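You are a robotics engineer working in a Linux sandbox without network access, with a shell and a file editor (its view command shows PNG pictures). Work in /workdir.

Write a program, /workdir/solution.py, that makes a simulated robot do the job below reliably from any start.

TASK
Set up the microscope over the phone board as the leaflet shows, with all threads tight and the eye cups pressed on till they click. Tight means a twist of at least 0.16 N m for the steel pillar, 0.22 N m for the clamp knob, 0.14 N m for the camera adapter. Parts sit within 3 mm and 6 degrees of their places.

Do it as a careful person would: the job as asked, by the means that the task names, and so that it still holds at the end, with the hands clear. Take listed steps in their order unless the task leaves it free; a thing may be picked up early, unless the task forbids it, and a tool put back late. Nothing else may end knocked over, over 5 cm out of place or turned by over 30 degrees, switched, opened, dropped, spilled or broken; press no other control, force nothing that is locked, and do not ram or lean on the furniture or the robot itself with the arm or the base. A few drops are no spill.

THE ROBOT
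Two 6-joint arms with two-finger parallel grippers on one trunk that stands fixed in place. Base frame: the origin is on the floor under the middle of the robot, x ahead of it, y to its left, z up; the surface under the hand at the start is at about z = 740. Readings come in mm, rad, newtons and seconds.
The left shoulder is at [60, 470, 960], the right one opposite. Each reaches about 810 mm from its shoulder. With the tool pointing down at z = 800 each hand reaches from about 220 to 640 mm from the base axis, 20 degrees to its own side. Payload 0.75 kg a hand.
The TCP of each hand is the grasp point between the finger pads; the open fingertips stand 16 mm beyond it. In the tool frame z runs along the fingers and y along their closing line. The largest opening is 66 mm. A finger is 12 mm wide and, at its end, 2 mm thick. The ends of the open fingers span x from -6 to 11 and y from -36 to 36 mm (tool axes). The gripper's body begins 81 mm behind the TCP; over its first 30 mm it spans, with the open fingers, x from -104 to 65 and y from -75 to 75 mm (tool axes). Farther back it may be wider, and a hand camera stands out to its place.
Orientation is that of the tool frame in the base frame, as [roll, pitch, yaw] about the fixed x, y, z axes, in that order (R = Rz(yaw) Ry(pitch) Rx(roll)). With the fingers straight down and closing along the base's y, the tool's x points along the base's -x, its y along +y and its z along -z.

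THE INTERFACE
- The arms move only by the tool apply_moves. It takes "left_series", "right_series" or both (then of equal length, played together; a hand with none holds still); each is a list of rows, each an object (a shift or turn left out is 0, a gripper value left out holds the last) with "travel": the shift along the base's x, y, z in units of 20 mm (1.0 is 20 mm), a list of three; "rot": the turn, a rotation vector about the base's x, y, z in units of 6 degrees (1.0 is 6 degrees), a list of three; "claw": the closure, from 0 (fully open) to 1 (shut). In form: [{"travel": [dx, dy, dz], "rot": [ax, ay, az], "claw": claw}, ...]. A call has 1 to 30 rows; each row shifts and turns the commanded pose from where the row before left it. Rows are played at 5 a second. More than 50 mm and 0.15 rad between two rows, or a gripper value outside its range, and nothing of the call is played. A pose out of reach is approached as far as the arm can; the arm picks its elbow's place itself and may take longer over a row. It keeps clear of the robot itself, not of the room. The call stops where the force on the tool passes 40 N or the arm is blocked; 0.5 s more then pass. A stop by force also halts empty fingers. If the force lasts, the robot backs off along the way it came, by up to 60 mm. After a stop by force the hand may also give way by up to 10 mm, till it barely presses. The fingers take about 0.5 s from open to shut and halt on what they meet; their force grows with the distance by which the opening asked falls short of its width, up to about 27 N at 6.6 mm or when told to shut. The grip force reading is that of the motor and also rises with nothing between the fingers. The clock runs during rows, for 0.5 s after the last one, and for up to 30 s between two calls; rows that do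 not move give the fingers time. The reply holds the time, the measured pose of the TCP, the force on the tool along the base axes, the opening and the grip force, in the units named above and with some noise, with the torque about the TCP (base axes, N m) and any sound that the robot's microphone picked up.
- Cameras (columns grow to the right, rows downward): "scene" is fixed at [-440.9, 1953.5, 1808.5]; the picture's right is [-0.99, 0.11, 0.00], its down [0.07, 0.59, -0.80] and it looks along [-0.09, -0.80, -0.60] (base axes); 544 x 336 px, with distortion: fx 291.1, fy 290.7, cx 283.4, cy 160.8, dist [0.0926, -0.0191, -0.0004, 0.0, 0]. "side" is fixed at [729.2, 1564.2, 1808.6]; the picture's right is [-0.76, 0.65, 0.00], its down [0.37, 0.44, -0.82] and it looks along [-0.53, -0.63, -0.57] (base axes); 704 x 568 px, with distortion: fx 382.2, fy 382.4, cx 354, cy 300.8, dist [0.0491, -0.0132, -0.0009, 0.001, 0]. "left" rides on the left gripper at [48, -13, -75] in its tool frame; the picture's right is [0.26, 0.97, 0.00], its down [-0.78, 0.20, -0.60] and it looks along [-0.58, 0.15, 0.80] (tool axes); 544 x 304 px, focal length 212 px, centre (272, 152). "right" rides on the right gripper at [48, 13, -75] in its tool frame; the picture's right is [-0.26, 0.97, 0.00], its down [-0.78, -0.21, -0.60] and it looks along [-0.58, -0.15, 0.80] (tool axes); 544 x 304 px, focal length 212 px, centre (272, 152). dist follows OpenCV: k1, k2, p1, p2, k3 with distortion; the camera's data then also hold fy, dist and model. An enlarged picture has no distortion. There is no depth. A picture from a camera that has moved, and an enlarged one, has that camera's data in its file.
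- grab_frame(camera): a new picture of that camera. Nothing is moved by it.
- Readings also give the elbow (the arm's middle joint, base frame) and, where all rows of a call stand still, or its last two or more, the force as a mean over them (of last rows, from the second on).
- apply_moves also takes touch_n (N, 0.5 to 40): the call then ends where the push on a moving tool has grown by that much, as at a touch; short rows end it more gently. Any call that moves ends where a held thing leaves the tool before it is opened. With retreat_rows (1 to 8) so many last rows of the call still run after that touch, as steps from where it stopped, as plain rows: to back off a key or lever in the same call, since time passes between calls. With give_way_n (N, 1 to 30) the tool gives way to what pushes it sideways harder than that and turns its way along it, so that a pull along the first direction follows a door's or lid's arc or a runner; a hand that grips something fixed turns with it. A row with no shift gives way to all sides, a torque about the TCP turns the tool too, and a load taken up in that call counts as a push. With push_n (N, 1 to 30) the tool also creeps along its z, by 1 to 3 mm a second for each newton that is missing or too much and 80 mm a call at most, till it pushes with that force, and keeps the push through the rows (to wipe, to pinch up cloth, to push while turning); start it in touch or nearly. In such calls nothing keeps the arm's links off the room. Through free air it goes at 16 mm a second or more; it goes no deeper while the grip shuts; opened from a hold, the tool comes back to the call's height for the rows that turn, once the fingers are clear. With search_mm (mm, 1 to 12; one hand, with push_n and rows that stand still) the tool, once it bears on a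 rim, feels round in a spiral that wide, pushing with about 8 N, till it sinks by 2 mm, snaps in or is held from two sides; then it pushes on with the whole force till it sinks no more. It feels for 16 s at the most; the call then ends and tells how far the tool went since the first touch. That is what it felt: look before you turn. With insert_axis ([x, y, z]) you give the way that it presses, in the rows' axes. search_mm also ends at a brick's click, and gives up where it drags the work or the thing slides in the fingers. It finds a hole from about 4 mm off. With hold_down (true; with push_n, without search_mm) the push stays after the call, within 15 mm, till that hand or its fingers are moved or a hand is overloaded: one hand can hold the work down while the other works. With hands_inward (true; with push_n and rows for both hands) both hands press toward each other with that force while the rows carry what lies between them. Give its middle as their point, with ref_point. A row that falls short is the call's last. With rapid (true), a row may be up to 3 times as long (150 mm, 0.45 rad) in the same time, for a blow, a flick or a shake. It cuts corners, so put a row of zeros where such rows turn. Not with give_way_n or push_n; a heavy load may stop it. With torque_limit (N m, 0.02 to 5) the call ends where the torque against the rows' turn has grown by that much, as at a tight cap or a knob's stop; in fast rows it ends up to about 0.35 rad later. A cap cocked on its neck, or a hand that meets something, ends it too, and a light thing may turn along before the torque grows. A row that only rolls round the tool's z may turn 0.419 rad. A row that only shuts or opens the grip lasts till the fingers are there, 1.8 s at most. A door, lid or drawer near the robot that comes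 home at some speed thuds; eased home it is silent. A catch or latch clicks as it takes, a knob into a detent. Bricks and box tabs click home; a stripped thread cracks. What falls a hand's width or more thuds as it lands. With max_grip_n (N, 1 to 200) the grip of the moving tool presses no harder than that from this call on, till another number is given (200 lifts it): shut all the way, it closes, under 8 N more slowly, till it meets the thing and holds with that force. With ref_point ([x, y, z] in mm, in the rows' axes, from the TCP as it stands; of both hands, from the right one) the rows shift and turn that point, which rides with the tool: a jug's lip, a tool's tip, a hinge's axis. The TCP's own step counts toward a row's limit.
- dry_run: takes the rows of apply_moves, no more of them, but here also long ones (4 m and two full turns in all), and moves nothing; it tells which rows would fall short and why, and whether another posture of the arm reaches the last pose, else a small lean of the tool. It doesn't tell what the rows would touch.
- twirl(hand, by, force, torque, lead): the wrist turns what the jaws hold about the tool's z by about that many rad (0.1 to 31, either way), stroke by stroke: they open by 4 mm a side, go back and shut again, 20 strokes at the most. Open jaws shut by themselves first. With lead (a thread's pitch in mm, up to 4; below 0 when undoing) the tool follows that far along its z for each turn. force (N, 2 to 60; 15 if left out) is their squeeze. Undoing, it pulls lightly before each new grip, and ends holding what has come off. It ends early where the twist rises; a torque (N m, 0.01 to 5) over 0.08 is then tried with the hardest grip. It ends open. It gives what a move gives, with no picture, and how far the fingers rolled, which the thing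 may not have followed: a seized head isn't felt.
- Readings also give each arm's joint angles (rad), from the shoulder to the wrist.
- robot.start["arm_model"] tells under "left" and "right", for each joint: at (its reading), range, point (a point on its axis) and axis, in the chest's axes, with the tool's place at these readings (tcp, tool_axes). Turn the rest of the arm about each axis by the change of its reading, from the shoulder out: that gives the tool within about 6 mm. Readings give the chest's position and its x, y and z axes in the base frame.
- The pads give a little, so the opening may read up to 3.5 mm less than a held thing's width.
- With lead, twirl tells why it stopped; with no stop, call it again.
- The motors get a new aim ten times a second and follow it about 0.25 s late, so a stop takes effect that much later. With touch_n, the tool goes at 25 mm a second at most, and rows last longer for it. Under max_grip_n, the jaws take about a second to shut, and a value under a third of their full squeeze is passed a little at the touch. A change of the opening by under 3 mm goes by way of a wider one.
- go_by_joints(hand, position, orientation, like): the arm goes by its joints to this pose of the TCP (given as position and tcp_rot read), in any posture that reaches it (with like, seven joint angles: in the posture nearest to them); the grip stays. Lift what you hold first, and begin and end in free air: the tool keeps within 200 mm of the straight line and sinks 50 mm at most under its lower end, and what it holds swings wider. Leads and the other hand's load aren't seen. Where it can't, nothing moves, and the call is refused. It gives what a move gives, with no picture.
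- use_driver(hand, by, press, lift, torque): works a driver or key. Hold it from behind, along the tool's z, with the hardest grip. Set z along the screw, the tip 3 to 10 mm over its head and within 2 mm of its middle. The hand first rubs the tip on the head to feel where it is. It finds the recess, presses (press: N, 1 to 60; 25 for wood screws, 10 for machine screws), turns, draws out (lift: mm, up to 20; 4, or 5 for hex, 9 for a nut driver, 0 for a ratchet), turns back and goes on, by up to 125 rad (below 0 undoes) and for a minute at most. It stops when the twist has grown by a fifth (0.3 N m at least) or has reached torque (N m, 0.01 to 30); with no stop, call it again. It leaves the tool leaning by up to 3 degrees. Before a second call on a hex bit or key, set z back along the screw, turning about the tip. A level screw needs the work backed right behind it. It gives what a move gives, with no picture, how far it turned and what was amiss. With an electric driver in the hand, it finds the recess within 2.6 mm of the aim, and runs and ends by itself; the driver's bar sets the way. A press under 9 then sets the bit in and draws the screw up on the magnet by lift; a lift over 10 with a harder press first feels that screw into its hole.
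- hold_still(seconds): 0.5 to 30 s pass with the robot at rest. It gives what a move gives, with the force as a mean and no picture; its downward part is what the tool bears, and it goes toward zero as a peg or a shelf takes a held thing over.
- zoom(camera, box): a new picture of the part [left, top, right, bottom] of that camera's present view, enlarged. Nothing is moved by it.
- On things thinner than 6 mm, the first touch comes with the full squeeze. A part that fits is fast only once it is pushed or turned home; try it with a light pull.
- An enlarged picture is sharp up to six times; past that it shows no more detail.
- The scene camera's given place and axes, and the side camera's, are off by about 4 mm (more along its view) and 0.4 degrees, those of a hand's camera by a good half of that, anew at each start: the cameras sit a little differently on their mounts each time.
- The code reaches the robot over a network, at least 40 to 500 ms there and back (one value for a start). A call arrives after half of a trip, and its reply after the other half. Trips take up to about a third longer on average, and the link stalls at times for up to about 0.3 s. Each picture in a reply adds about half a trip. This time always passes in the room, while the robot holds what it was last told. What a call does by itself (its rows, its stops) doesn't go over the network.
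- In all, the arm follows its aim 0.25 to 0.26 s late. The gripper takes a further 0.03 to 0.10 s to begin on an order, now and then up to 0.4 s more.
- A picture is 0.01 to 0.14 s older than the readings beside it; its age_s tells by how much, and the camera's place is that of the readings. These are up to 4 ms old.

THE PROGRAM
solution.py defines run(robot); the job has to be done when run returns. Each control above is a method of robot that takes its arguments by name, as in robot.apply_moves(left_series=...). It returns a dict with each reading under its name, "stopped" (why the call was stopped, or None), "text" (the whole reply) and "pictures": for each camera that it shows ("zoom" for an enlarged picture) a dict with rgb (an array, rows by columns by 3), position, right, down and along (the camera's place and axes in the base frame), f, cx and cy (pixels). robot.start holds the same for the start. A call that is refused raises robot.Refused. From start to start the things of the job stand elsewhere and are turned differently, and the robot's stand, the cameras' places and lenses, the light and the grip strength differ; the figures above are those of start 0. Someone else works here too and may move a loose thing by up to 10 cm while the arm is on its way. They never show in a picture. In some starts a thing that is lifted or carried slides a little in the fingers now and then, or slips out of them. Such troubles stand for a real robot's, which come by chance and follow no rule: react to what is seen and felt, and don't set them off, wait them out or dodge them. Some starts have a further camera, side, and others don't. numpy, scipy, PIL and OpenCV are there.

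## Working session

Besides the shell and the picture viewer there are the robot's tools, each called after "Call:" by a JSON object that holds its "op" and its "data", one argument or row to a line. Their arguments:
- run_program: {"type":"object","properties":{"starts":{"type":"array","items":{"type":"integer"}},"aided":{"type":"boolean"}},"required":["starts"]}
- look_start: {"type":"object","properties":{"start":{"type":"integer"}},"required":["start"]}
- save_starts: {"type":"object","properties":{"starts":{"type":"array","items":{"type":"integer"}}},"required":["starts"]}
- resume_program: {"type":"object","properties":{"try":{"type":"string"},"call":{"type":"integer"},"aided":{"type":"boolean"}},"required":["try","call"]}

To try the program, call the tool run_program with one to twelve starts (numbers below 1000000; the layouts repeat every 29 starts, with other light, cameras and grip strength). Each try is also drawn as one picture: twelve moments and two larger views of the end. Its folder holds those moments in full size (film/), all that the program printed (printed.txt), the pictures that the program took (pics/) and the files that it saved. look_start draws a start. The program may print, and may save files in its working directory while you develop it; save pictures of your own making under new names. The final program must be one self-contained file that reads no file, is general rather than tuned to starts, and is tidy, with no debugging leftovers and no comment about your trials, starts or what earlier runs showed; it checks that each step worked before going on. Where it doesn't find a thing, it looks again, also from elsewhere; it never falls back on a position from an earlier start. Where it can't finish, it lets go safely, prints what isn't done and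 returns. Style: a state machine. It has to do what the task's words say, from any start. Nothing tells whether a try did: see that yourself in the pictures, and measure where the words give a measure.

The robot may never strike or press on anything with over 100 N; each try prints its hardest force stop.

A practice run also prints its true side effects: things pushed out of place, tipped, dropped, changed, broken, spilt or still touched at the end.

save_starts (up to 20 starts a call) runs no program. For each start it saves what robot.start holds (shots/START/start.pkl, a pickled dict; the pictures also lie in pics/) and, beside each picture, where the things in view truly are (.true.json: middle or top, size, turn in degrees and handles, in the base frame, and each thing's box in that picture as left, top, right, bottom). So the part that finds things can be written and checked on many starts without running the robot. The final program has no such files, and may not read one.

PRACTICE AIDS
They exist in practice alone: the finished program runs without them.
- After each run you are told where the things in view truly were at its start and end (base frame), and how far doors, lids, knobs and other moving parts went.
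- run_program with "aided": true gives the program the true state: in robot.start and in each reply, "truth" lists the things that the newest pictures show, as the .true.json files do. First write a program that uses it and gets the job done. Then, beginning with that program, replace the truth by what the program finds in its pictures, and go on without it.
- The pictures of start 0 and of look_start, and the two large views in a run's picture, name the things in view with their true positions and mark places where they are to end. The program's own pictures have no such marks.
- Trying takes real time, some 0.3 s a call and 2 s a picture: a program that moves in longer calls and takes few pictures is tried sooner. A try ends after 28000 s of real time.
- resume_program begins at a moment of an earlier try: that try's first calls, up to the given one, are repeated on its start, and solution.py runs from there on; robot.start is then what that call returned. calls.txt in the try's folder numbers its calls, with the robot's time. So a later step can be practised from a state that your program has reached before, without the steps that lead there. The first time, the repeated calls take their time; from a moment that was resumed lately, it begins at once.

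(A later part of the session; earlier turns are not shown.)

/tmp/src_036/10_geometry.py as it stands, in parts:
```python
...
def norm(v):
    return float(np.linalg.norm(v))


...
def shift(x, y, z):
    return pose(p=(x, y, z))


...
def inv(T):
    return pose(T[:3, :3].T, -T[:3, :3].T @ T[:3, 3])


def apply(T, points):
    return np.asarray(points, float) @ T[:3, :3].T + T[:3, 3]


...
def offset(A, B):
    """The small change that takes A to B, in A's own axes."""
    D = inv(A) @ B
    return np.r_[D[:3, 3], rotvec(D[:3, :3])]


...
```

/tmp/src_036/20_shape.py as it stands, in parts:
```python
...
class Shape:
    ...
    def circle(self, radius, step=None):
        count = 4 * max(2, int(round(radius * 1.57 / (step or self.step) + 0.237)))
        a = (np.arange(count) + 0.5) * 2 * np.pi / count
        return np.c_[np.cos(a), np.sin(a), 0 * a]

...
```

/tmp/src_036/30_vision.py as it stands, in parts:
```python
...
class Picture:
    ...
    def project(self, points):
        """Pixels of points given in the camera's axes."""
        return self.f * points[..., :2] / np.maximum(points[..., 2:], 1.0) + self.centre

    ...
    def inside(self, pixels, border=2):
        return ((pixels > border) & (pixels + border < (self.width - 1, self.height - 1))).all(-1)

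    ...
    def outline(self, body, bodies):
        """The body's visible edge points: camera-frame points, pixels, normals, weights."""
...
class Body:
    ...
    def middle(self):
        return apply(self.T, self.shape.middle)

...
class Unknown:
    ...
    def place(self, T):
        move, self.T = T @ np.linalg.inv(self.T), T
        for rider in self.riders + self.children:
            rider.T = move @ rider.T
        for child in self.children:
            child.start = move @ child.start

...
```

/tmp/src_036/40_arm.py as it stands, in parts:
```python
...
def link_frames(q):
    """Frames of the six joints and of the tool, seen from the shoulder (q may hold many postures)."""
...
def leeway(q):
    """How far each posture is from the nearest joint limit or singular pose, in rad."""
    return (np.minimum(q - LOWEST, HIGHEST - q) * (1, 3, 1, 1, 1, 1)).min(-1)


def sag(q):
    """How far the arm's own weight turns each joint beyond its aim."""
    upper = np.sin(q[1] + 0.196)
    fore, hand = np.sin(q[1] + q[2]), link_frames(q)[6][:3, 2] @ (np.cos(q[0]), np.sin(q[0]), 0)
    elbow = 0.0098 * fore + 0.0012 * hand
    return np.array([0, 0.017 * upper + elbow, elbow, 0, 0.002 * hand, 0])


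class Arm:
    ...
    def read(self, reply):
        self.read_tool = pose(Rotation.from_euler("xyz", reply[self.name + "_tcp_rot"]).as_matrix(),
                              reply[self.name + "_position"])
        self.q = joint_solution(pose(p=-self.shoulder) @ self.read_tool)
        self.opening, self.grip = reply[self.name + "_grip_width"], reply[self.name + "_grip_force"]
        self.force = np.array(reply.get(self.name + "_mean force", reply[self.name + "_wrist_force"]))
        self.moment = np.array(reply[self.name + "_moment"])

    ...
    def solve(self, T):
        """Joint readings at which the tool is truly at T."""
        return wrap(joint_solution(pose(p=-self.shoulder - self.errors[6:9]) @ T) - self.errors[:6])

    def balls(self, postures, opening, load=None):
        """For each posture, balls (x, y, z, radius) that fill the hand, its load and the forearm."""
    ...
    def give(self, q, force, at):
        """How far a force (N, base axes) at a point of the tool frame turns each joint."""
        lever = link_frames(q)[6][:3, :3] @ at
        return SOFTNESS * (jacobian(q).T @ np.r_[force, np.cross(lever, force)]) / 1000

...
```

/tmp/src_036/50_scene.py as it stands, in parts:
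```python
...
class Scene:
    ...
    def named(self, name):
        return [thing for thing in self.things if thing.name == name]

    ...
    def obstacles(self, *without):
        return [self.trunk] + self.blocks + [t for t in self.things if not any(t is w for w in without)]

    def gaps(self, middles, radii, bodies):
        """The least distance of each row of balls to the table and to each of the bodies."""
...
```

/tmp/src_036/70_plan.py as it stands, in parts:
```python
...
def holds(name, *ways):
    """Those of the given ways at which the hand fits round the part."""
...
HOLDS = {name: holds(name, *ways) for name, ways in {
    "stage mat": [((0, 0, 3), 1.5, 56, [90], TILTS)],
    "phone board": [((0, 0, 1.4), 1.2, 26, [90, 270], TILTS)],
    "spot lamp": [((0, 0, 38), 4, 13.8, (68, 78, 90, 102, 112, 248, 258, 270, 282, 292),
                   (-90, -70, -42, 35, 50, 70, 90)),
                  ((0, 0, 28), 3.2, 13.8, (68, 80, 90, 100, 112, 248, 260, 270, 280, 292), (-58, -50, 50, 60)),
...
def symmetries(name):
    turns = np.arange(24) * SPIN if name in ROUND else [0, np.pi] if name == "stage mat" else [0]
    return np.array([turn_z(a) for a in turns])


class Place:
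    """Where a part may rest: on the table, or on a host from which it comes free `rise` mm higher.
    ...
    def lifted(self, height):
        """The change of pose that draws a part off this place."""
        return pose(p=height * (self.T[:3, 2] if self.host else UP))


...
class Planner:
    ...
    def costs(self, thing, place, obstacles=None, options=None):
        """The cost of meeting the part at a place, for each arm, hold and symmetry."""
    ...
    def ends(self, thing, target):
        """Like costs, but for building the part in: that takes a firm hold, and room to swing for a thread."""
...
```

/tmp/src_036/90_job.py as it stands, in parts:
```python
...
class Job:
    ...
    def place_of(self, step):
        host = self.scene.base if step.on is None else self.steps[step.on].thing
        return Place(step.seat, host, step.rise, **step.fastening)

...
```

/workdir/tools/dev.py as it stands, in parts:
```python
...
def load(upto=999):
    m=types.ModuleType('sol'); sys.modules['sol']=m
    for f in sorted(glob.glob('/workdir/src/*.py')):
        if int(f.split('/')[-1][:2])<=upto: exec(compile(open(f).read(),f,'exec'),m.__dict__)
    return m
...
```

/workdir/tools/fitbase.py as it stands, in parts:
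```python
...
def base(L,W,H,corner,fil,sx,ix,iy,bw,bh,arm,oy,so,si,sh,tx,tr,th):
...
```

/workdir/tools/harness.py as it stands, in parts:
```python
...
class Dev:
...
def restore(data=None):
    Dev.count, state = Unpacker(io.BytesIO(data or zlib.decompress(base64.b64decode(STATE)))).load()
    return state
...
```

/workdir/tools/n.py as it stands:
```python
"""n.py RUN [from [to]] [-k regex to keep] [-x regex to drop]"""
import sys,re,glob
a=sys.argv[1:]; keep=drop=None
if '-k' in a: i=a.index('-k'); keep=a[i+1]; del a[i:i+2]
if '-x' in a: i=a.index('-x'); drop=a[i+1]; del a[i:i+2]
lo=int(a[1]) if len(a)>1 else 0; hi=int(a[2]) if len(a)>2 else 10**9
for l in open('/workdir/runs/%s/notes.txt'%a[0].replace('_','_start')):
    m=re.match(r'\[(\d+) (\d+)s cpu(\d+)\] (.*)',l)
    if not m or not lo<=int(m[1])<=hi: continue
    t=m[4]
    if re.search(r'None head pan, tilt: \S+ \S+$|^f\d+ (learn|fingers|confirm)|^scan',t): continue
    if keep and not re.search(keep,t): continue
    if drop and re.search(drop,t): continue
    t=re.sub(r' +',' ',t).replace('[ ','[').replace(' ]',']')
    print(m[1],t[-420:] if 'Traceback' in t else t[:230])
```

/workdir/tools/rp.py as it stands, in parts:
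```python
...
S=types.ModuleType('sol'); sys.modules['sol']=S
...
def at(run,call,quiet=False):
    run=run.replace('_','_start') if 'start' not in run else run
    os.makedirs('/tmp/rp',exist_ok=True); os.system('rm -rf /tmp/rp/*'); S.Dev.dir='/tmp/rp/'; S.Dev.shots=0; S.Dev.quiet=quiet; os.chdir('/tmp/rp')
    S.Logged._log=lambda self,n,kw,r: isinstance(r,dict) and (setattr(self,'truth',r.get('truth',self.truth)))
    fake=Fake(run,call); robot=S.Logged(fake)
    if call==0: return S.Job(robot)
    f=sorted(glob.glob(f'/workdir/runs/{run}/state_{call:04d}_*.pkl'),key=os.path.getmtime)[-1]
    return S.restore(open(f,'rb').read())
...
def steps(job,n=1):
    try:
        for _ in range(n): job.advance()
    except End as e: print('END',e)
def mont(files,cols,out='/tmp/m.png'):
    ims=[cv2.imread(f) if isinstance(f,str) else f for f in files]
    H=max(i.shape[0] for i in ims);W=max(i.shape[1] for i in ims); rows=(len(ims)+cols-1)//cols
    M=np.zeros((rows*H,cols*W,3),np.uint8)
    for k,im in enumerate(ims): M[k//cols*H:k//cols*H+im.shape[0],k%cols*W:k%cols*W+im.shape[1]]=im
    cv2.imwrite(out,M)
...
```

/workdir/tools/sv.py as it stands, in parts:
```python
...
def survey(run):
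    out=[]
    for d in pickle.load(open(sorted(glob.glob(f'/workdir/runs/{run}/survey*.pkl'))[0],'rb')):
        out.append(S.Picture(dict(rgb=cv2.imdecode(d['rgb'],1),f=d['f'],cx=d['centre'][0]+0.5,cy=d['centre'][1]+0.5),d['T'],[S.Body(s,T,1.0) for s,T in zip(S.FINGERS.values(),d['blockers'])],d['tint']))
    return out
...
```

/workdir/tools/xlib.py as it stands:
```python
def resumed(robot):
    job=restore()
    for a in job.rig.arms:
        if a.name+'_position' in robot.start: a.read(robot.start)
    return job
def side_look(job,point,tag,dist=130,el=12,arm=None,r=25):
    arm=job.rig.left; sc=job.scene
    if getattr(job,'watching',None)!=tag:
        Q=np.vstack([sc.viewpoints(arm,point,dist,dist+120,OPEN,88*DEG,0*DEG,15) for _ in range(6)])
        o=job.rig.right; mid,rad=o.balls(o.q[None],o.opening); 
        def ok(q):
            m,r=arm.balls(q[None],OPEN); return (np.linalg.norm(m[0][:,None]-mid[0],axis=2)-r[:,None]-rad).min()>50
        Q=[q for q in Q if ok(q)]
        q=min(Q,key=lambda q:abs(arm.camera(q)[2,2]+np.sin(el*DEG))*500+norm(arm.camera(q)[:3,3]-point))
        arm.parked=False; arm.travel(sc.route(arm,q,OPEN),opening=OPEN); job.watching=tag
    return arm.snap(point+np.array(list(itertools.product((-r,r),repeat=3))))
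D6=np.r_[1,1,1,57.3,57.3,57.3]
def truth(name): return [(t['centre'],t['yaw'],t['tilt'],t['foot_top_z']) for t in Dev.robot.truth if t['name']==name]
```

```bash
cd /workdir && cat > tools/fric.py <<'E'
from rp import *
def moves(run):
    out=[]
    with open(f'{run}/moves.pkl','rb') as f:
        while True:
            try: out.append(pickle.load(f))
            except EOFError: return out
rows=[]; give=lambda q,l: S.Arm.give(None,q,*l)
for run in sorted(glob.glob('/workdir/runs/%s'%sys.argv[1])):
    prev={}; since={}
    for m in moves(run):
        p=prev.get(m['arm']); prev[m['arm']]=m
        if m['way'] is None: since[m['arm']]=0; continue
        since[m['arm']]=since.get(m['arm'],99)+m['rows']
        if m['push'] is not None or p is None or since[m['arm']]>22 or m['state'] not in('take','put','release'): continue
        if m['state']=='put' and since[m['arm']]>14: continue
        rows.append(dict(key=run.split('start')[1]+m['arm'][0],q=m['q'],way=m['way'],lag=m['aim']-m['q'],moved=m['q']-p['q'],rows=m['rows'],sag=S.sag(m['q']),load=give(m['q'],m['load']),err=m['q']-m['goal']))
A=lambda k:np.array([r[k] for r in rows]); Q,W,L,M,SG,LD,key,N,E=map(A,'q way lag moved sag load key rows err'.split()); print(len(rows))
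T=(SG+LD)*1000; R=L*1000+T
def rfit(X,y):
    w=np.ones(len(y))
    for _ in range(15):
        c=np.linalg.lstsq(X*w[:,None],y*w,rcond=None)[0]; r=y-X@c; s=1.48*np.median(abs(r)); w=1/np.sqrt(1+(r/2/s)**2)
    return c,s,r
for j in range(6):
    ok=(W[:,j]!=0)&(np.sign(M[:,j])==W[:,j])&(abs(M[:,j])>0.003)
    w,t,y=W[ok,j],T[ok,j],R[ok,j]; one=np.ones(len(w))
    print('joint',j,ok.sum(),'now: err sd %.2f'%(1480*np.median(abs(E[ok,j]))),'mean along way %.2f'%(1000*np.median(E[ok,j]*w)))
    c,s,r=rfit(np.c_[w,one],y); print('   const',c,'%.2f'%s)
    if j in(1,2,4):
        c,s,r=rfit(np.c_[w,one,w*abs(t),t],y); print('   load ',c,'%.2f'%s)
        c2,s2,_=rfit(np.c_[w,one,w*abs(t),t,w*abs(LD[ok,j])*1000,LD[ok,j]*1000],y); print('   held ',c2,'%.2f'%s2)
    print('   per arm',' '.join('%s:%.1f'%(k,np.median((r*w)[key[ok]==k])) for k in sorted(set(key)) if (key[ok]==k).sum()>15))
    mv=abs(M[ok,j])*1000; e=np.quantile(mv,np.linspace(0,1,6)); print('   by move',' '.join('%.0f:%.1f'%((a+b)/2,np.median((r*w)[(mv>=a)&(mv<=b)])) for a,b in zip(e,e[1:])))
E
tools/py tools/fric.py '03[46]*'
```

```text
2768
joint 0 614 now: err sd 1.99 mean along way 0.03
   const [ 4.96 -0.02] 1.81
   per arm 0r:0.9 10l:0.0 10r:-1.4 12r:-0.0 13r:-0.2 14r:0.1 16l:0.1 16r:-0.5 18l:-0.9 18r:0.1 2r:1.6 3r:0.4
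   by move 4:0.1 7:-0.3 15:0.1 30:0.3 563:0.0
joint 1 1518 now: err sd 3.28 mean along way -0.64
   const [13.72  0.13] 3.45
   load  [ 4.94 -0.77  0.41  0.03] 2.83
   held  [ 4.38 -0.74  0.44  0.03 -0.12  0.04] 2.79
   per arm 0l:0.4 0r:0.8 10l:0.1 10r:-0.2 12l:-0.6 12r:-0.5 13r:-0.5 14l:0.5 14r:-0.1 16l:-0.5 16r:-0.5 18l:0.2 18r:0.5 2l:-0.0 2r:-0.1 3r:-0.0
   by move 5:-0.1 9:-0.4 25:-0.3 51:0.2 711:0.1
joint 2 1180 now: err sd 4.50 mean along way -0.13
   const [ 7.07 -1.15] 4.39
   load  [ 7.29 -1.14 -0.02 -0.  ] 4.42
   held  [ 6.67  0.16  0.06 -0.17 -0.22  0.4 ] 4.38
   per arm 0r:0.2 10l:-2.1 10r:-2.0 12l:-0.9 12r:0.4 13r:0.5 14l:-0.5 14r:0.9 16l:0.5 16r:1.0 18l:-1.4 18r:0.5 2l:-0.8 2r:-0.5 3r:1.1
   by move 4:0.3 8:-0.6 14:-0.4 29:-0.9 588:1.3
joint 3 796 now: err sd 4.37 mean along way -0.58
   const [ 3.63 -0.25] 4.38
   per arm 0r:1.7 10l:-1.6 10r:-0.5 12r:0.6 13r:0.4 14r:-0.7 16l:-0.0 16r:0.3 18r:-1.1 2r:0.4 3r:0.3
   by move 5:0.8 8:-0.4 15:-0.8 35:-1.0 976:0.9
joint 4 1436 now: err sd 4.21 mean along way 1.29
   const [1.67 0.21] 4.02
   load  [1.63 0.12 0.06 0.13] 4.02
   held  [ 1.68  0.02 -0.11  0.47  0.22 -0.43] 4.02
   per arm 0l:0.7 0r:-1.2 10l:-1.3 10r:0.3 12l:-0.2 12r:-0.1 13r:-0.6 14l:-1.2 14r:0.9 16l:0.3 16r:0.3 18l:-1.8 18r:-0.2 2l:0.9 2r:-0.1 3r:1.0
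   by move 6:1.6 12:-0.6 24:-0.3 45:-0.8 674:0.1
joint 5 689 now: err sd 5.40 mean along way -1.85
   const [ 4.6  -0.03] 4.49
   per arm 0r:2.3 10l:-1.7 10r:-1.2 12r:-0.3 13r:1.0 14r:0.9 16l:1.4 16r:1.9 18l:0.7 18r:-1.6 2r:-1.0 3r:-0.7
   by move 5:1.4 9:-0.9 17:-2.2 47:0.4 1598:1.2
```

```bash
cd /workdir && cat > /tmp/r3.py <<'E'
from rp import *
def why(job,t,place,H=None,top=8):
    sc,P=job.scene,job.planner; H=H or S.HOLDS[t.name]; out=[]
    for arm in P.arms:
      for hi,h in enumerate(H):
        for sym in S.symmetries(t.name):
            tool=place.T@sym@h.T; tools=np.array([tool@S.shift(0,0,-S.BACK),tool,place.lifted(place.rise+25)@tool]); q=arm.solve(tools); lee=S.leeway(q).min()
            if lee<-0.15: continue
            b=arm.balls(q,h.opening); g={getattr(o,'name','blk%d'%k):sc.gaps(*b,[o])[1:].min(initial=50) for k,o in enumerate(sc.obstacles(t))}; g['table']=sc.gaps(*b,[])[0].min()
            w=min(g,key=g.get); z=tool[:3,2]
            out.append((min(g[w],lee*100-6),'%s hold %d tilt %d from az %d lee %.2f(q%d) %s %.1f jump %.2f'%(arm.name,hi,h.tilt,np.arctan2(-z[1],-z[0])/S.DEG,lee,np.minimum(q-S.LOWEST,S.HIGHEST-q).min(0).argmin(),w,g[w],abs(np.diff(q,axis=0)).max())))
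    for _,x in sorted(out,reverse=True)[:top]: print('   ',x)
if __name__=='__main__':
    job=at('036_0',355); sc=job.scene
    t=[t for t in sc.named('spot lamp') if not t.host][0]; print(t.T,t.middle); print([(x.name,x.middle.astype(int)) for x in sc.things if np.linalg.norm(x.middle-t.middle)<260 or x.name=='leaflet'],[(b.shape.low.astype(int),b.shape.high.astype(int)) for b in sc.blocks])
    why(job,t,S.Place(t.T))
    job=at('036_3',int(sorted(glob.glob('/workdir/runs/036_start3/state_*plan*'))[-1].split('_')[-2])); sc=job.scene
    t=sc.named('steel pillar')[0]; print(t.middle,sc.base.middle,sc.named('leaflet')[0].T[:3,3]); why(job,t,S.Place(t.T),top=10); print(job.planner.costs(t,S.Place(t.T)).min(2)); print(job.planner.ends(t,job.place_of(job.steps[4])).min(2))
E
cp /tmp/r3.py tools/why.py; tools/py tools/why.py; python3 tools/n.py 036_0 0 110 -k 'lamp|leaflet' | cut -c1-140
```

```text
[[   0.59    0.08    0.8   670.76]
 [   0.8    -0.03   -0.59 -327.46]
 [  -0.02    1.     -0.08  755.03]
 [   0.      0.      0.      1.  ]] [ 705.43 -348.68  751.69]
[('leaflet', array([809, -61, 870])), ('lamp holder', array([ 678, -337,  749])), ('eye cup', array([ 582, -409,  748])), ('eye cup', array([ 543, -207,  747])), ('eyepiece', array([ 472, -353,  764])), ('eyepiece', array([ 614, -311,  765])), ('spot lamp', array([ 705, -348,  751]))] [(array([-200, -822,    0]), array([1200, -619, 1600])), (array([576, 464, 740]), array([708, 518, 785])), (array([738, 152, 740]), array([804, 230, 785]))]
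    right hold 154 tilt -130 from az 160 lee 0.50(q1) lamp holder -2.8 jump 0.16
    right hold 150 tilt -130 from az 141 lee 0.24(q1) lamp holder -2.9 jump 0.15
    right hold 165 tilt 130 from az 141 lee 0.21(q1) lamp holder -3.2 jump 0.16
    right hold 155 tilt -110 from az -177 lee 0.32(q1) lamp holder -3.5 jump 0.15
    right hold 169 tilt 130 from az 160 lee 0.51(q1) eyepiece -3.6 jump 0.17
    right hold 168 tilt 110 from az -177 lee 0.27(q1) lamp holder -4.7 jump 0.16
[686.86   5.05 826.57] [516.41 -64.17 757.  ] [753.41 -58.24 740.39]
    left hold 8 tilt 70 from az 134 lee 0.06(q4) blk0 50.0 jump 0.87
    right hold 8 tilt 70 from az -134 lee 0.06(q1) blk0 50.0 jump 0.99
    right hold 8 tilt 70 from az -149 lee 0.04(q4) blk0 50.0 jump 1.08
    left hold 7 tilt 63 from az 149 lee 0.02(q2) blk0 50.0 jump 0.46
    left hold 8 tilt 70 from az 149 lee 0.02(q4) blk0 50.0 jump 1.07
    left hold 7 tilt 63 from az 134 lee -0.00(q2) blk0 50.0 jump 0.47
[[inf inf inf inf inf inf inf inf inf inf inf inf inf inf inf]
 [inf inf inf inf inf inf inf inf inf inf inf inf inf inf inf]]
[[7.08 4.53 3.81  inf  inf  inf  inf  inf  inf  inf  inf  inf  inf  inf  inf]
 [ inf  inf  inf  inf  inf  inf  inf  inf  inf  inf  inf  inf  inf  inf  inf]]
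102 found leaflet [739.73 -62.51 740.08] 26807.77 0.84
102 found lamp holder [678.93 -337.39 740.4] 2312.68 0.59
102 found spot lamp [307.52 -223.25 746.29] 1470.05 0.77
102 found clamp knob [371.04 198.86 739.66] 983.86 0.85
102 found spot lamp [670.76 -327.46 755.03] 509.31 0.70
```

```bash
cd /workdir && python3 tools/n.py 036_0 100 103 -k 'confirm (lamp|spot)' | cut -c1-140; python3 tools/n.py 036_16 100 108 -k '(confirm|found) (lamp|spot)' | cut -c1-140; cat tools/sv.py | head -20
```

```text
106 found lamp holder [518.28 -409.14 740.38] 6424.88 0.75
106 found spot lamp [349.04 -283.84 746.72] 1885.36 0.78
106 found spot lamp [572.33 -406.43 742.27] 1734.18 0.81
"""survey evaluation: tools/py tools/sv.py RUN [-v]"""
import sys,time,json
from rp import *
def survey(run):
    out=[]
    for d in pickle.load(open(sorted(glob.glob(f'/workdir/runs/{run}/survey*.pkl'))[0],'rb')):
        out.append(S.Picture(dict(rgb=cv2.imdecode(d['rgb'],1),f=d['f'],cx=d['centre'][0]+0.5,cy=d['centre'][1]+0.5),d['T'],[S.Body(s,T,1.0) for s,T in zip(S.FINGERS.values(),d['blockers'])],d['tint']))
    return out
def truths(run):
    k=int(run.split('start')[1])%29; T=[]
    for f in glob.glob(f'/workdir/shots/{k}/pics/*.true.json'):
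        for t in json.load(open(f))['things']:
            if not any(u['centre']==t['centre'] for u in T): T.append(t)
    return T
OLD={'015_start0':(520.85,-58.98),'015_start13':(521.8,-65),'015_start18':(460,-116.4),'019_start0':(519.9,-58.4),'019_start13':(520.6,-63.3)}
def base_of(run,P):
    S.Dev.robot=None
    if run in OLD: return S.Thing('base',S.shift(*OLD[run],740))
    f=sorted(glob.glob(f'/workdir/runs/{run}/state_*_survey.pkl'))[0]
    return S.Thing('base',S.restore(open(f,'rb').read()).scene.base.T)
```

```bash
cd /workdir && cat > /tmp/r4.py <<'E'
from rp import *
sys.argv=['x']
exec(open('/workdir/tools/sv.py').read().split('def truths')[0].split('from rp import *')[1])
ims=[]
for run,c,pt in (('036_start0',355,(690,-342,750)),('036_start16',110,(535,-425,750))):
    job=at(run,int([f for f in sorted(glob.glob(f'/workdir/runs/{run}/state_*plan*'))][0].split('_')[-2]))
    P=survey(run); sc=[]
    for p in P:
        l=S.apply(S.inv(p.T),np.array(pt,float)); px=p.project(l[None])[0]
        if l[2]>0 and p.inside(px[None],20)[0]: sc.append((l[2],p,px))
    for _,p,px in sorted(sc,key=lambda s:s[0])[:2]:
        im=cv2.resize((255*(p.rgb[...,::-1]/255.)**0.7).astype(np.uint8),None,fx=3,fy=3,interpolation=cv2.INTER_CUBIC)
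        raw=im.copy()
        for t in job.scene.things:
            if t.name in('spot lamp','lamp holder'):
                for q in p.outline(t,[])[1]: cv2.circle(im,tuple(np.round((q+0.5)*3).astype(int).tolist()),1,(0,0,255) if t.name=='spot lamp' else (0,255,255),-1)
        x,y=(px*3).astype(int)
        for a in (raw,im): ims.append(np.pad(a,((250,250),(250,250),(0,0)))[y+70:y+430,x+40:x+460][::-1,::-1])
mont(ims,4)
E
tools/py /tmp/r4.py
```

```text
(no output)
```

View /tmp/m.png

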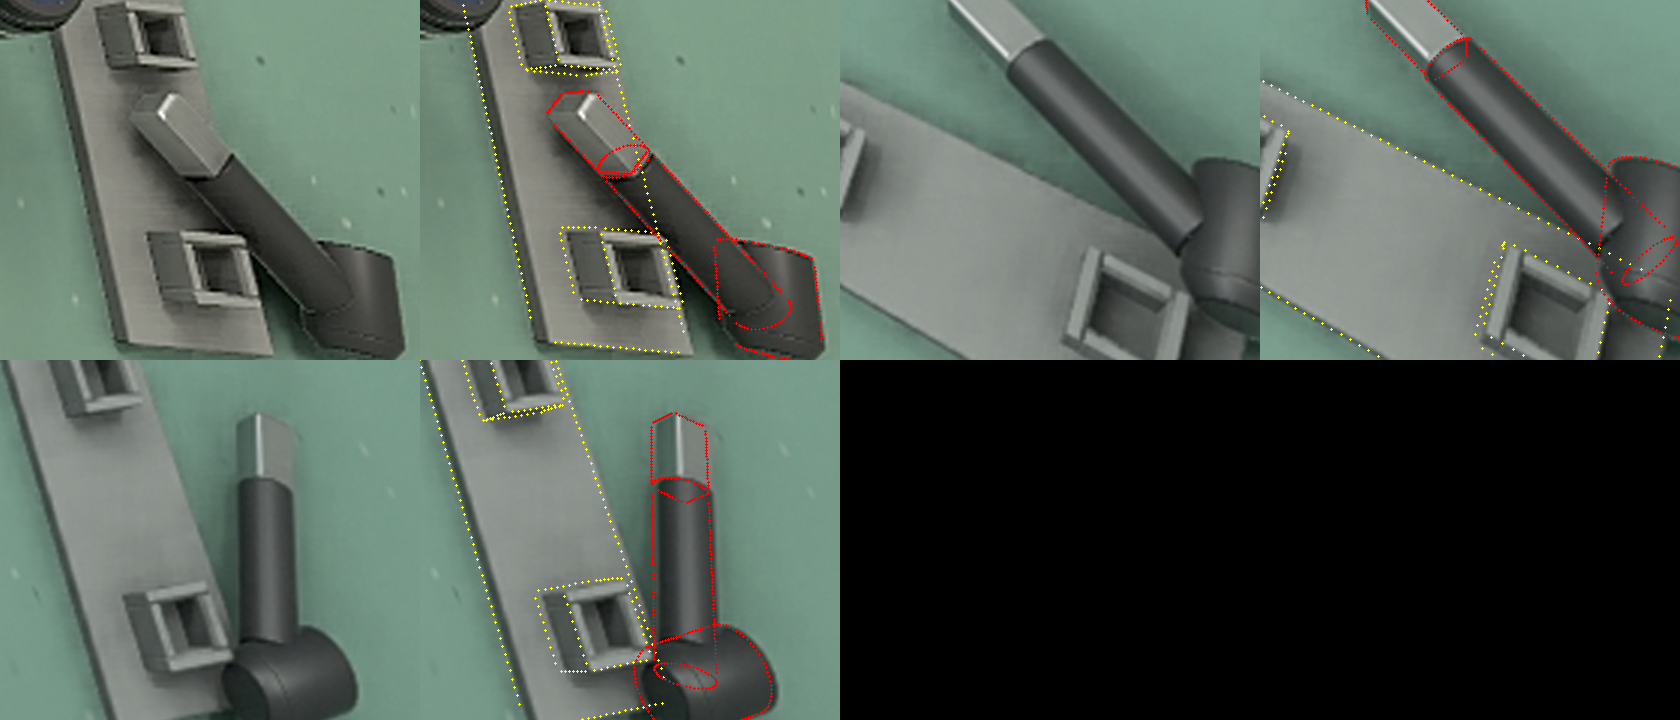

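```bash
cd /workdir && cat > /tmp/r5.py <<'E'
from why import *
job=at('036_0',355); sc=job.scene
t=[t for t in sc.named('spot lamp') if not t.host][0]
for z in (22,26,48,54):
    H=S.holds('spot lamp',((0,0,z),3.5,13.8,(75,90,105,255,270,285),(-130,-110,-90,90,110,130))); print(z); why(job,t,S.Place(t.T),H,3)
c=int(sorted(glob.glob('/workdir/runs/036_start3/state_*clear*'))[0].split('_')[-2])
job=at('036_3',c+0); job=S.restore(open(sorted(glob.glob('/workdir/runs/036_start3/state_*clear*'))[0],'rb').read()); sc=job.scene; t=sc.named('steel pillar')[0]
for z,w in ((70,28),(85,28),(110,19.9),(140,19.9),(150,19.9)):
    H=S.holds('steel pillar',((0,0,z),6,w,[0,7],(55,63,70,77,84,90,100,-60,-70,-80,-90))); print(z); why(job,t,S.Place(t.T),H,4)
E
tools/py /tmp/r5.py
```

```text
22
    right hold 29 tilt 130 from az 141 lee 0.37(q1) lamp holder 1.3 jump 0.13
    right hold 35 tilt 130 from az 160 lee 0.49(q1) lamp holder 0.7 jump 0.15
    right hold 12 tilt -130 from az 160 lee 0.49(q1) lamp holder 0.6 jump 0.15
26
    right hold 29 tilt 130 from az 141 lee 0.33(q1) lamp holder 0.1 jump 0.14
    right hold 12 tilt -130 from az 160 lee 0.49(q1) lamp holder -0.7 jump 0.15
    right hold 6 tilt -130 from az 141 lee 0.36(q1) lamp holder -0.8 jump 0.13
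48
    right hold 154 tilt -130 from az 160 lee 0.50(q1) lamp holder -2.8 jump 0.16
    right hold 150 tilt -130 from az 141 lee 0.24(q1) lamp holder -2.9 jump 0.15
    right hold 165 tilt 130 from az 141 lee 0.21(q1) lamp holder -3.2 jump 0.16
54
    right hold 154 tilt -130 from az 160 lee 0.50(q1) lamp holder -2.8 jump 0.16
    right hold 150 tilt -130 from az 141 lee 0.24(q1) lamp holder -2.9 jump 0.15
    right hold 165 tilt 130 from az 141 lee 0.21(q1) lamp holder -3.2 jump 0.16
70
    left hold 19 tilt -70 from az 141 lee -0.12(q4) focus arm -13.6 jump 0.65
    left hold 13 tilt 70 from az 141 lee -0.12(q4) base 16.4 jump 1.15
    left hold 2 tilt 70 from az 149 lee -0.15(q1) base 16.4 jump 0.97
85
    left hold 8 tilt -70 from az 149 lee -0.04(q1) focus arm 8.8 jump 0.89
    left hold 2 tilt 70 from az 149 lee -0.04(q1) base 31.4 jump 1.00
    left hold 8 tilt -70 from az 134 lee -0.06(q1) focus arm 1.9 jump 0.80
    left hold 2 tilt 70 from az 134 lee -0.06(q1) base 31.4 jump 0.87
110
    left hold 3 tilt 77 from az 134 lee 0.07(q1) focus arm 40.2 jump 0.40
    left hold 9 tilt -80 from az 149 lee 0.04(q1) focus arm 7.5 jump 0.39
    left hold 2 tilt 70 from az 134 lee 0.04(q1) focus arm 43.5 jump 0.89
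    left hold 3 tilt 77 from az 149 lee 0.04(q1) base 38.1 jump 0.39
140
    left hold 4 tilt 84 from az 134 lee 0.17(q1) focus arm 46.3 jump 0.38
    left hold 19 tilt -70 from az 156 lee 0.16(q1) base 40.2 jump 0.58
    left hold 14 tilt 77 from az 156 lee 0.16(q1) blk0 50.0 jump 0.45
    left hold 20 tilt -80 from az 156 lee 0.15(q1) base 17.6 jump 0.39
150
    left hold 14 tilt 77 from az 126 lee 0.19(q1) blk0 50.0 jump 0.44
    left hold 15 tilt 84 from az 156 lee 0.18(q1) blk0 50.0 jump 0.38
    left hold 20 tilt -80 from az 156 lee 0.18(q1) base 24.2 jump 0.38
    left hold 19 tilt -70 from az 156 lee 0.16(q1) blk0 50.0 jump 0.57
```

```bash
cd /workdir && python3 tools/n.py 036_5 100 141 -k 'plan |hand |table ' | cut -c1-170; cat > /tmp/r6.py <<'E'
from why import *
job=at('036_5',140); job=S.restore(open(glob.glob('/workdir/runs/036_start5/state_0140_recover*')[0],'rb').read()); leg=job.leg; arm=leg.arm; sc=job.scene
print(leg.hold.tilt,leg.hold.opening,S.offset(S.inv(leg.hold.T),arm.held.T)*S.D6)
way=arm.solve(np.array([leg.tool(h) for h in (leg.target.rise+16,leg.target.rise,0)])); print(S.leeway(way),way)
b=arm.balls(way,leg.hold.width+2)
for o in sc.obstacles(leg.thing):
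    g=sc.gaps(*b,[o])[1:]
    if g.size and g.min()<10: print(getattr(o,'name','blk'),g)
E
tools/py /tmp/r6.py; python3 tools/n.py 036_10 170 215 -k 'plan |lay|try|hand |stand|TROU' | cut -c1-170 | head -30
```

```text
102 STATE plan None
102 plan stage mat right tilt 12 hold 4 total 5.50 pick 2.50 put 2.77 stop 0 [503.95 -66.31 758.]
105 f049 table stage mat 0.92 [0.19 0.31 -0.06 -0.35 -0.03 0.14]
113 f050 hand stage mat 1 0 0.91 [0.01 -0.11 0.51 -0.02 0.2 -0.23] open 54.40
116 f051 hand stage mat 1 0 0.87 [0.02 -0.16 0.08 -0.07 -0.1 -0.03] open 54.40
121 f053 hand stage mat 1 0 0.85 [-0.03 -0.1 -0.01 0.02 -0.06 0.03] open 54.40
124 STATE plan stage mat
124 plan phone board right tilt 42 hold 7 total 10.99 pick 1.83 put 6.35 stop 0 [503.11 -67.1 766.]
127 f056 table phone board 0.94 [-1.56 -1.19 -0.75 -0.2 -0.05 -0.32]
137 f057 hand phone board 1 0 0.89 [0.16 1.23 1.13 -0.05 1.25 -0.61] open 24.90
140 f058 hand phone board 1 0 0.88 [0.09 0.39 -0.2 0.18 0.39 0.06] open 24.90
42 41.6 [ 0.24  2.71  4.02  0.41  1.83 -0.33]
[0.6  0.58 0.58] [[ 0.54  0.83  1.35  0.95  0.74 -1.65]
 [ 0.54  0.87  1.34  0.97  0.72 -1.68]
 [ 0.54  0.87  1.34  0.98  0.72 -1.69]]
base [[20.31  4.31  3.11]]
stage mat [[12.31 -3.69 -4.89]]
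171 try 0 [0. 0.] [-0.53 -0.77 6.33]
173 f054 hand stage mat 1 0 0.90 [0.07 -0.04 -0.05 0.04 -0.02 -0.04] open 54.70
173 f055 stand base 0.93 0.93 of 80 arm [-0.45 0.3 0.31 0.11 0.22 0.02] play [-0.01 0.01 0.02 0.03 0.06 0.] swivel []
173  lay [-0.41 -0.22 0.57] [-1. -0.6 4.]
176 f056 stand stage mat 0.90 0.92 of 119 arm [-0.12 -0.3 0.53 0.25 0.19 0.06] play [0.68 0.55 0.51 -0.46 -0.71 -0.1] swivel []
176 STATE plan stage mat
176 plan phone board left tilt -25 hold 1 total 12.51 pick 2.55 put 8.06 stop 0 [447.35 -66.45 766.]
189 f058 hand phone board 1 0 0.96 [-0.16 -0.02 0.46 -0.62 0.1 -0.04] open 24.80
192 f059 hand phone board 1 0 0.96 [-0.06 0.04 0. -0.23 0.12 -0.23] open 24.80
192 f060 stand stage mat 0.93 0.93 of 90 arm [0.17 1.51 -0.17 0.18 -0.34 0.11] play [-0.17 -0.14 0.04 0.01 -0.01 0.05] swivel []
195 try 0 [0. 0.] [0.13 0.65 3.94]
197 f061 hand phone board 1 0 0.89 [-0.05 0.02 0.1 0.18 0.17 -0.24] open 24.80
197 f062 stand stage mat 0.86 0.87 of 72 arm [0.41 0.54 -0.28 0.04 -0.15 0.05] play [-0.19 -0.23 0.04 0. -0. 0.19] swivel []
197  lay [0.27 -0.61 3.18] [-2.3 3.1 4.1]
200 f063 hand phone board 1 0 0.95 [-0.02 -0. -0.25 -0. 0.14 0.08] open 24.70
200 f064 stand stage mat 0.93 0.93 of 86 arm [-0.03 0.38 -0.03 0.07 -0.15 -0.08] play [-0.03 -0.01 0.09 0.01 0. -0.02] swivel []
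203 try 1 [-0. 0.] [-0.4 1.05 2.71]
205 f065 hand phone board 1 0 0.89 [0.03 -0.04 -0.02 -0.73 0.09 0.14] open 24.80
205 f066 stand stage mat 0.85 0.86 of 77 arm [0.37 0.22 -0.29 0.04 -0.09 -0.] play [0.01 -0.14 0.03 0. 0. 0.07] swivel []
205  lay [1.03 -1.12 2.94] [-6.5 7.8 4.9]
208 f067 hand phone board 1 0 0.96 [0.01 0.03 0.14 0.52 0.04 -0.09] open 24.70
208 f068 stand stage mat 0.93 0.93 of 86 arm [-0.14 -0.15 -0.16 0.06 -0.17 -0.04] play [-0.05 -0.03 0.08 0.01 -0. -0.03] swivel []
211 try 2 [0. -0.] [-0.19 -0.05 3.02]
213 f069 hand phone board 1 0 0.88 [-0.04 -0.01 -0.29 -0.62 0.12 0.01] open 24.80
213 f070 stand stage mat 0.87 0.88 of 77 arm [0.44 0.18 -0.24 0.03 -0.08 0.01] play [0.03 -0.11 0.02 0.01 -0. -0.] swivel []
213  lay [1.4 -1.5 3.09] [0. -0.9 4.2]
```

```bash
cd /workdir && cat > /tmp/r7.py <<'E'
from rp import *
def moves(run):
    out=[]
    with open(f'{run}/moves.pkl','rb') as f:
        while True:
            try: out.append(pickle.load(f))
            except EOFError: return out
for run,a,b in (('036_start5',128,135),('036_start10',179,187),('036_start12',174,183)):
    for m in moves('/workdir/runs/'+run):
        if a<=m['n']<=b and m['way'] is not None:
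            T=S.link_frames(m['q'])[6]; G=S.link_frames(m['goal'])[6]
            print(run,m['n'],m['rows'],'miss',(T-G)[:3,3],'q',m['q'][[1,2,4]],'dq',(m['q']-m['goal'])*1000,'way',m['way'].astype(int),'trim',(m['trim']*1000).round(0))
for f in sorted(glob.glob('/workdir/runs/036*/state_*hover*')):
    run=f.split('/')[-2]; S.Dev.robot=None
    job=S.restore(open(f,'rb').read()); leg=job.leg
    if leg.arm.held and leg.thing.name in('phone board','stage mat','brass washer'): print(run[4:],f.split('_')[-2],leg.thing.name,leg.arm.name[0],leg.hold.tilt,(S.offset(S.inv(leg.hold.T),leg.arm.held.T)*S.D6).round(1))
E
tools/py /tmp/r7.py | cut -c1-220
```

```text
036_start5 128 4 miss [-0.19 -1.23 -0.57] q [1.02 1.01 0.64] dq [-0.51 -1.67  2.98 -5.8   2.54 -5.48] way [ 1  1 -1 -1  0  1] trim [0. 0. 0. 0. 0. 0.]
036_start5 129 5 miss [ 0.63 -0.52  1.25] q [1.1  0.89 0.65] dq [  0.22  -3.44   0.08 -12.66   1.65   3.21] way [ 1  1 -1 -1  0  1] trim [0. 0. 0. 0. 0. 0.]
036_start5 130 1 miss [0.23 0.48 1.25] q [1.1  0.89 0.65] dq [ 0.26 -1.74  0.15  0.73 -1.48  4.28] way [0 1 0 1 0 0] trim [-0.  1. -0.  3. -0. -1.]
036_start5 131 1 miss [0.13 0.48 1.05] q [1.1  0.9  0.65] dq [ 0.78 -2.33  2.12  0.79 -4.04  5.52] way [0 1 0 0 0 0] trim [-0.  1. -0.  3. -0. -2.]
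036_start5 132 1 miss [-0.97  0.08 -0.35] q [1.11 0.89 0.66] dq [ 0.52  1.48 -2.59 -0.64  5.21  3.27] way [-1  1 -1  0  1 -1] trim [-0.  2. -1.  3.  1. -3.]
036_start5 133 1 miss [-0.07 -0.62 -2.55] q [1.11 0.89 0.65] dq [ 0.39  3.81 -0.95 -5.09 -0.82  5.14] way [ 0 -1  1  0 -1  0] trim [-0.  2.  0.  3. -0. -4.]
036_start5 134 1 miss [ 0.2  0.  -0.4] q [1.11 0.9  0.64] dq [ 0.39 -1.63  6.31  5.58 -8.59 -6.14] way [0 0 0 0 0 0] trim [-0.  2.  0.  3. -0. -4.]
036_start5 135 1 miss [ 0.3 -0.4 -0.1] q [1.11 0.9  0.65] dq [-0.19 -0.1  -0.93 -5.85  1.6   3.54] way [0 0 0 0 0 0] trim [-0.  2.  0.  3. -0. -4.]
036_start10 179 18 miss [-1.19 -0.42 -0.93] q [0.09 2.58 0.43] dq [-7.51  0.95  2.13  4.82 -6.6  -5.38] way [-1  1  1 -1 -1 -1] trim [0. 0. 0. 0. 0. 0.]
036_start10 182 4 miss [-0.64  0.47 -1.05] q [0.18 2.58 0.38] dq [ -0.5    3.69  -1.22  10.43  -0.12 -16.38] way [-1  1 -1 -1 -1  1] trim [0. 0. 0. 0. 0. 0.]
036_start10 183 5 miss [-0.74  1.32 -2.29] q [0.28 2.56 0.34] dq [ 2.15  8.35 -0.03 -3.02 -2.54  2.55] way [-1  1 -1 -1 -1  1] trim [0. 0. 0. 0. 0. 0.]
036_start10 184 1 miss [ 0.76 -0.18  0.91] q [0.27 2.56 0.34] dq [-1.02 -3.78 -0.25  2.4  -1.83  1.43] way [-1 -1  0  1  1  0] trim [-1. -2.  0.  1.  1. -1.]
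036_start10 185 1 miss [-0.54  0.22 -0.59] q [0.28 2.56 0.35] dq [ 1.54  2.54  0.46 -2.66  1.89  8.94] way [1 1 0 0 1 0] trim [-0. -1.  0.  0.  1. -1.]
036_start10 186 1 miss [-0.5  0.5 -0.5] q [0.28 2.56 0.35] dq [  0.48   1.49  -1.13  14.08   0.5  -12.54] way [0 0 0 0 0 0] trim [-0. -1.  0.  0.  1. -1.]
036_start10 187 1 miss [ 0.1 -0.   0.1] q [0.28 2.56 0.35] dq [ 0.48 -0.14 -0.78  4.23  0.96 -1.98] way [0 0 0 0 0 0] trim [-0. -1.  0.  0.  1. -1.]
036_start12 175 4 miss [-0.72  0.6  -0.43] q [0.95 0.92 1.16] dq [ 1.37  0.17  1.24  0.76 -1.21 -0.71] way [ 1  1 -1  0  0  1] trim [0. 0. 0. 0. 0. 0.]
036_start12 176 5 miss [ 0.56 -0.29  0.2 ] q [1.   0.88 1.15] dq [-0.79  3.56 -8.17 -1.57  7.49 -0.88] way [ 1  1 -1  0 -1  0] trim [0. 0. 0. 0. 0. 0.]
036_start12 177 1 miss [-0.7 -0.4 -0.1] q [1.   0.89 1.15] dq [-0.27 -1.64  3.7   1.6   0.31 -3.35] way [0 0 0 0 0 0] trim [0. 0. 0. 0. 0. 0.]
036_start12 178 1 miss [1.2 0.3 0.2] q [1.   0.89 1.14] dq [ 0.32  0.34 -1.57 -3.52 -4.07  2.06] way [0 0 0 0 0 0] trim [0. 0. 0. 0. 0. 0.]
036_start12 179 5 miss [-0.52 -0.09  0.94] q [0.95 0.89 1.19] dq [ 1.14 -2.79  1.82 -2.51  1.49 -3.3 ] way [-1 -1  0  0  1  0] trim [0. 0. 0. 0. 0. 0.]
036_start12 181 1 miss [ 1.37 -2.73  1.66] q [0.97 0.88 1.17] dq [-3.89 -8.13  9.88 -3.45 -3.82 -3.72] way [-1  1 -1  1 -1  0] trim [0. 0. 0. 0. 0. 0.]
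start0 0113 stage mat r 12 [ 0.  -0.6 -1.6  0.1 -0.4  0.1]
start0 0154 phone board l 0 [ 0.1 -1.4 -0.4 -0.1 -0.  -0.1]
start0 0176 phone board r 12 [ 0.2 -0.6 -2.8  0.4  0.  -0.2]
start10 0120 brass washer r 32 [-0.4 -0.1 -0.9  0.1 -0.1  0.2]
start10 0141 stage mat l 0 [-0.1  0.2  1.2  0.2 -0.3 -0.1]
start10 0164 stage mat r 0 [ 0.3  1.   0.5  0.7 -0.1  0.1]
start10 0189 phone board l -25 [-0.2 -0.9  1.5 -0.8 -0.2  0.4]
start10 0298 phone board l -25 [-0.2 -0.9  1.4 -1.1  0.3 -0.3]
start10 0408 phone board l -25 [-0.2 -0.8  1.4 -1.1  0.1 -0.3]
start10 0431 phone board l 32 [ 0.3 -3.5 -2.  -0.2  0.6 -0.6]
start10 0828 brass washer r 22 [ 0.9 -0.2 -2.3 -0.2 -0.2 -0.1]
start12 0112 stage mat r 42 [ 0.1 -0.2 -0.2 -0.1 -0.1 -0.5]
start12 0138 phone board l 0 [-0.1 -0.3  1.6 -0.7  0.   0.2]
start12 0159 phone board r 12 [ 0.1  1.4 -1.3  0.8 -0.1 -0. ]
start12 0180 phone board r 12 [ 0.   3.6 -1.4 -4.1  0.  -0.6]
start12 0640 brass washer r 42 [ 0.2 -0.  -0.9  0.1  0.1 -0.4]
start13 0127 stage mat r 42 [ 0.1  0.5 -2.4  0.1  0.2 -0.1]
start13 0155 phone board l 0 [ 0.1 -0.7 -0.1 -0.   0.2  0.1]
start13 0178 phone board r 12 [ 0.1  0.5 -3.1  0.7 -0.2 -0.2]
start16 0120 stage mat r 0 [-0.1  0.2  1.1  0.3  0.4 -0.3]
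start16 0150 phone board l 32 [ 0.1 -0.1 -0.5  0.1 -0.8 -0. ]
start16 0505 brass washer r 32 [ 0.6 -0.1 -0.6 -0.   0.1 -0.1]
start2 0110 stage mat l 0 [-0.  -0.2  1.   0.3  0.2 -0.3]
start2 0132 stage mat r 12 [ 0.1 -0.2  0.1  0.  -0.1 -0.3]
start2 0157 phone board l 0 [-0.1 -0.6  0.3 -0.   0.6  0. ]
start2 0181 phone board r 12 [ 0.3  0.4 -1.4  0.3  0.  -0. ]
start2 0648 brass washer r 42 [ 2.4 -0.2 -0.9  0.1  0.3  0.2]
start3 0134 stage mat l 0 [-0.2  0.   0.4  0.1  0.2 -0. ]
start3 0155 stage mat r 12 [ 0.1  0.4 -1.3 -0.1  0.  -0.2]
start3 0185 phone board l 0 [ 0.2  0.8  1.1  0.4 -0.5  0.1]
start3 0210 phone board r 12 [ 0.1 -1.5 -1.4 -0.5 -0.1 -0.6]
start5 0113 stage mat r 12 [ 0.  -0.2  0.4 -0.  -0.1 -0.4]
start5 0137 phone board r 42 [ 0.2  2.3  4.2  0.2  1.4 -0.4]
```

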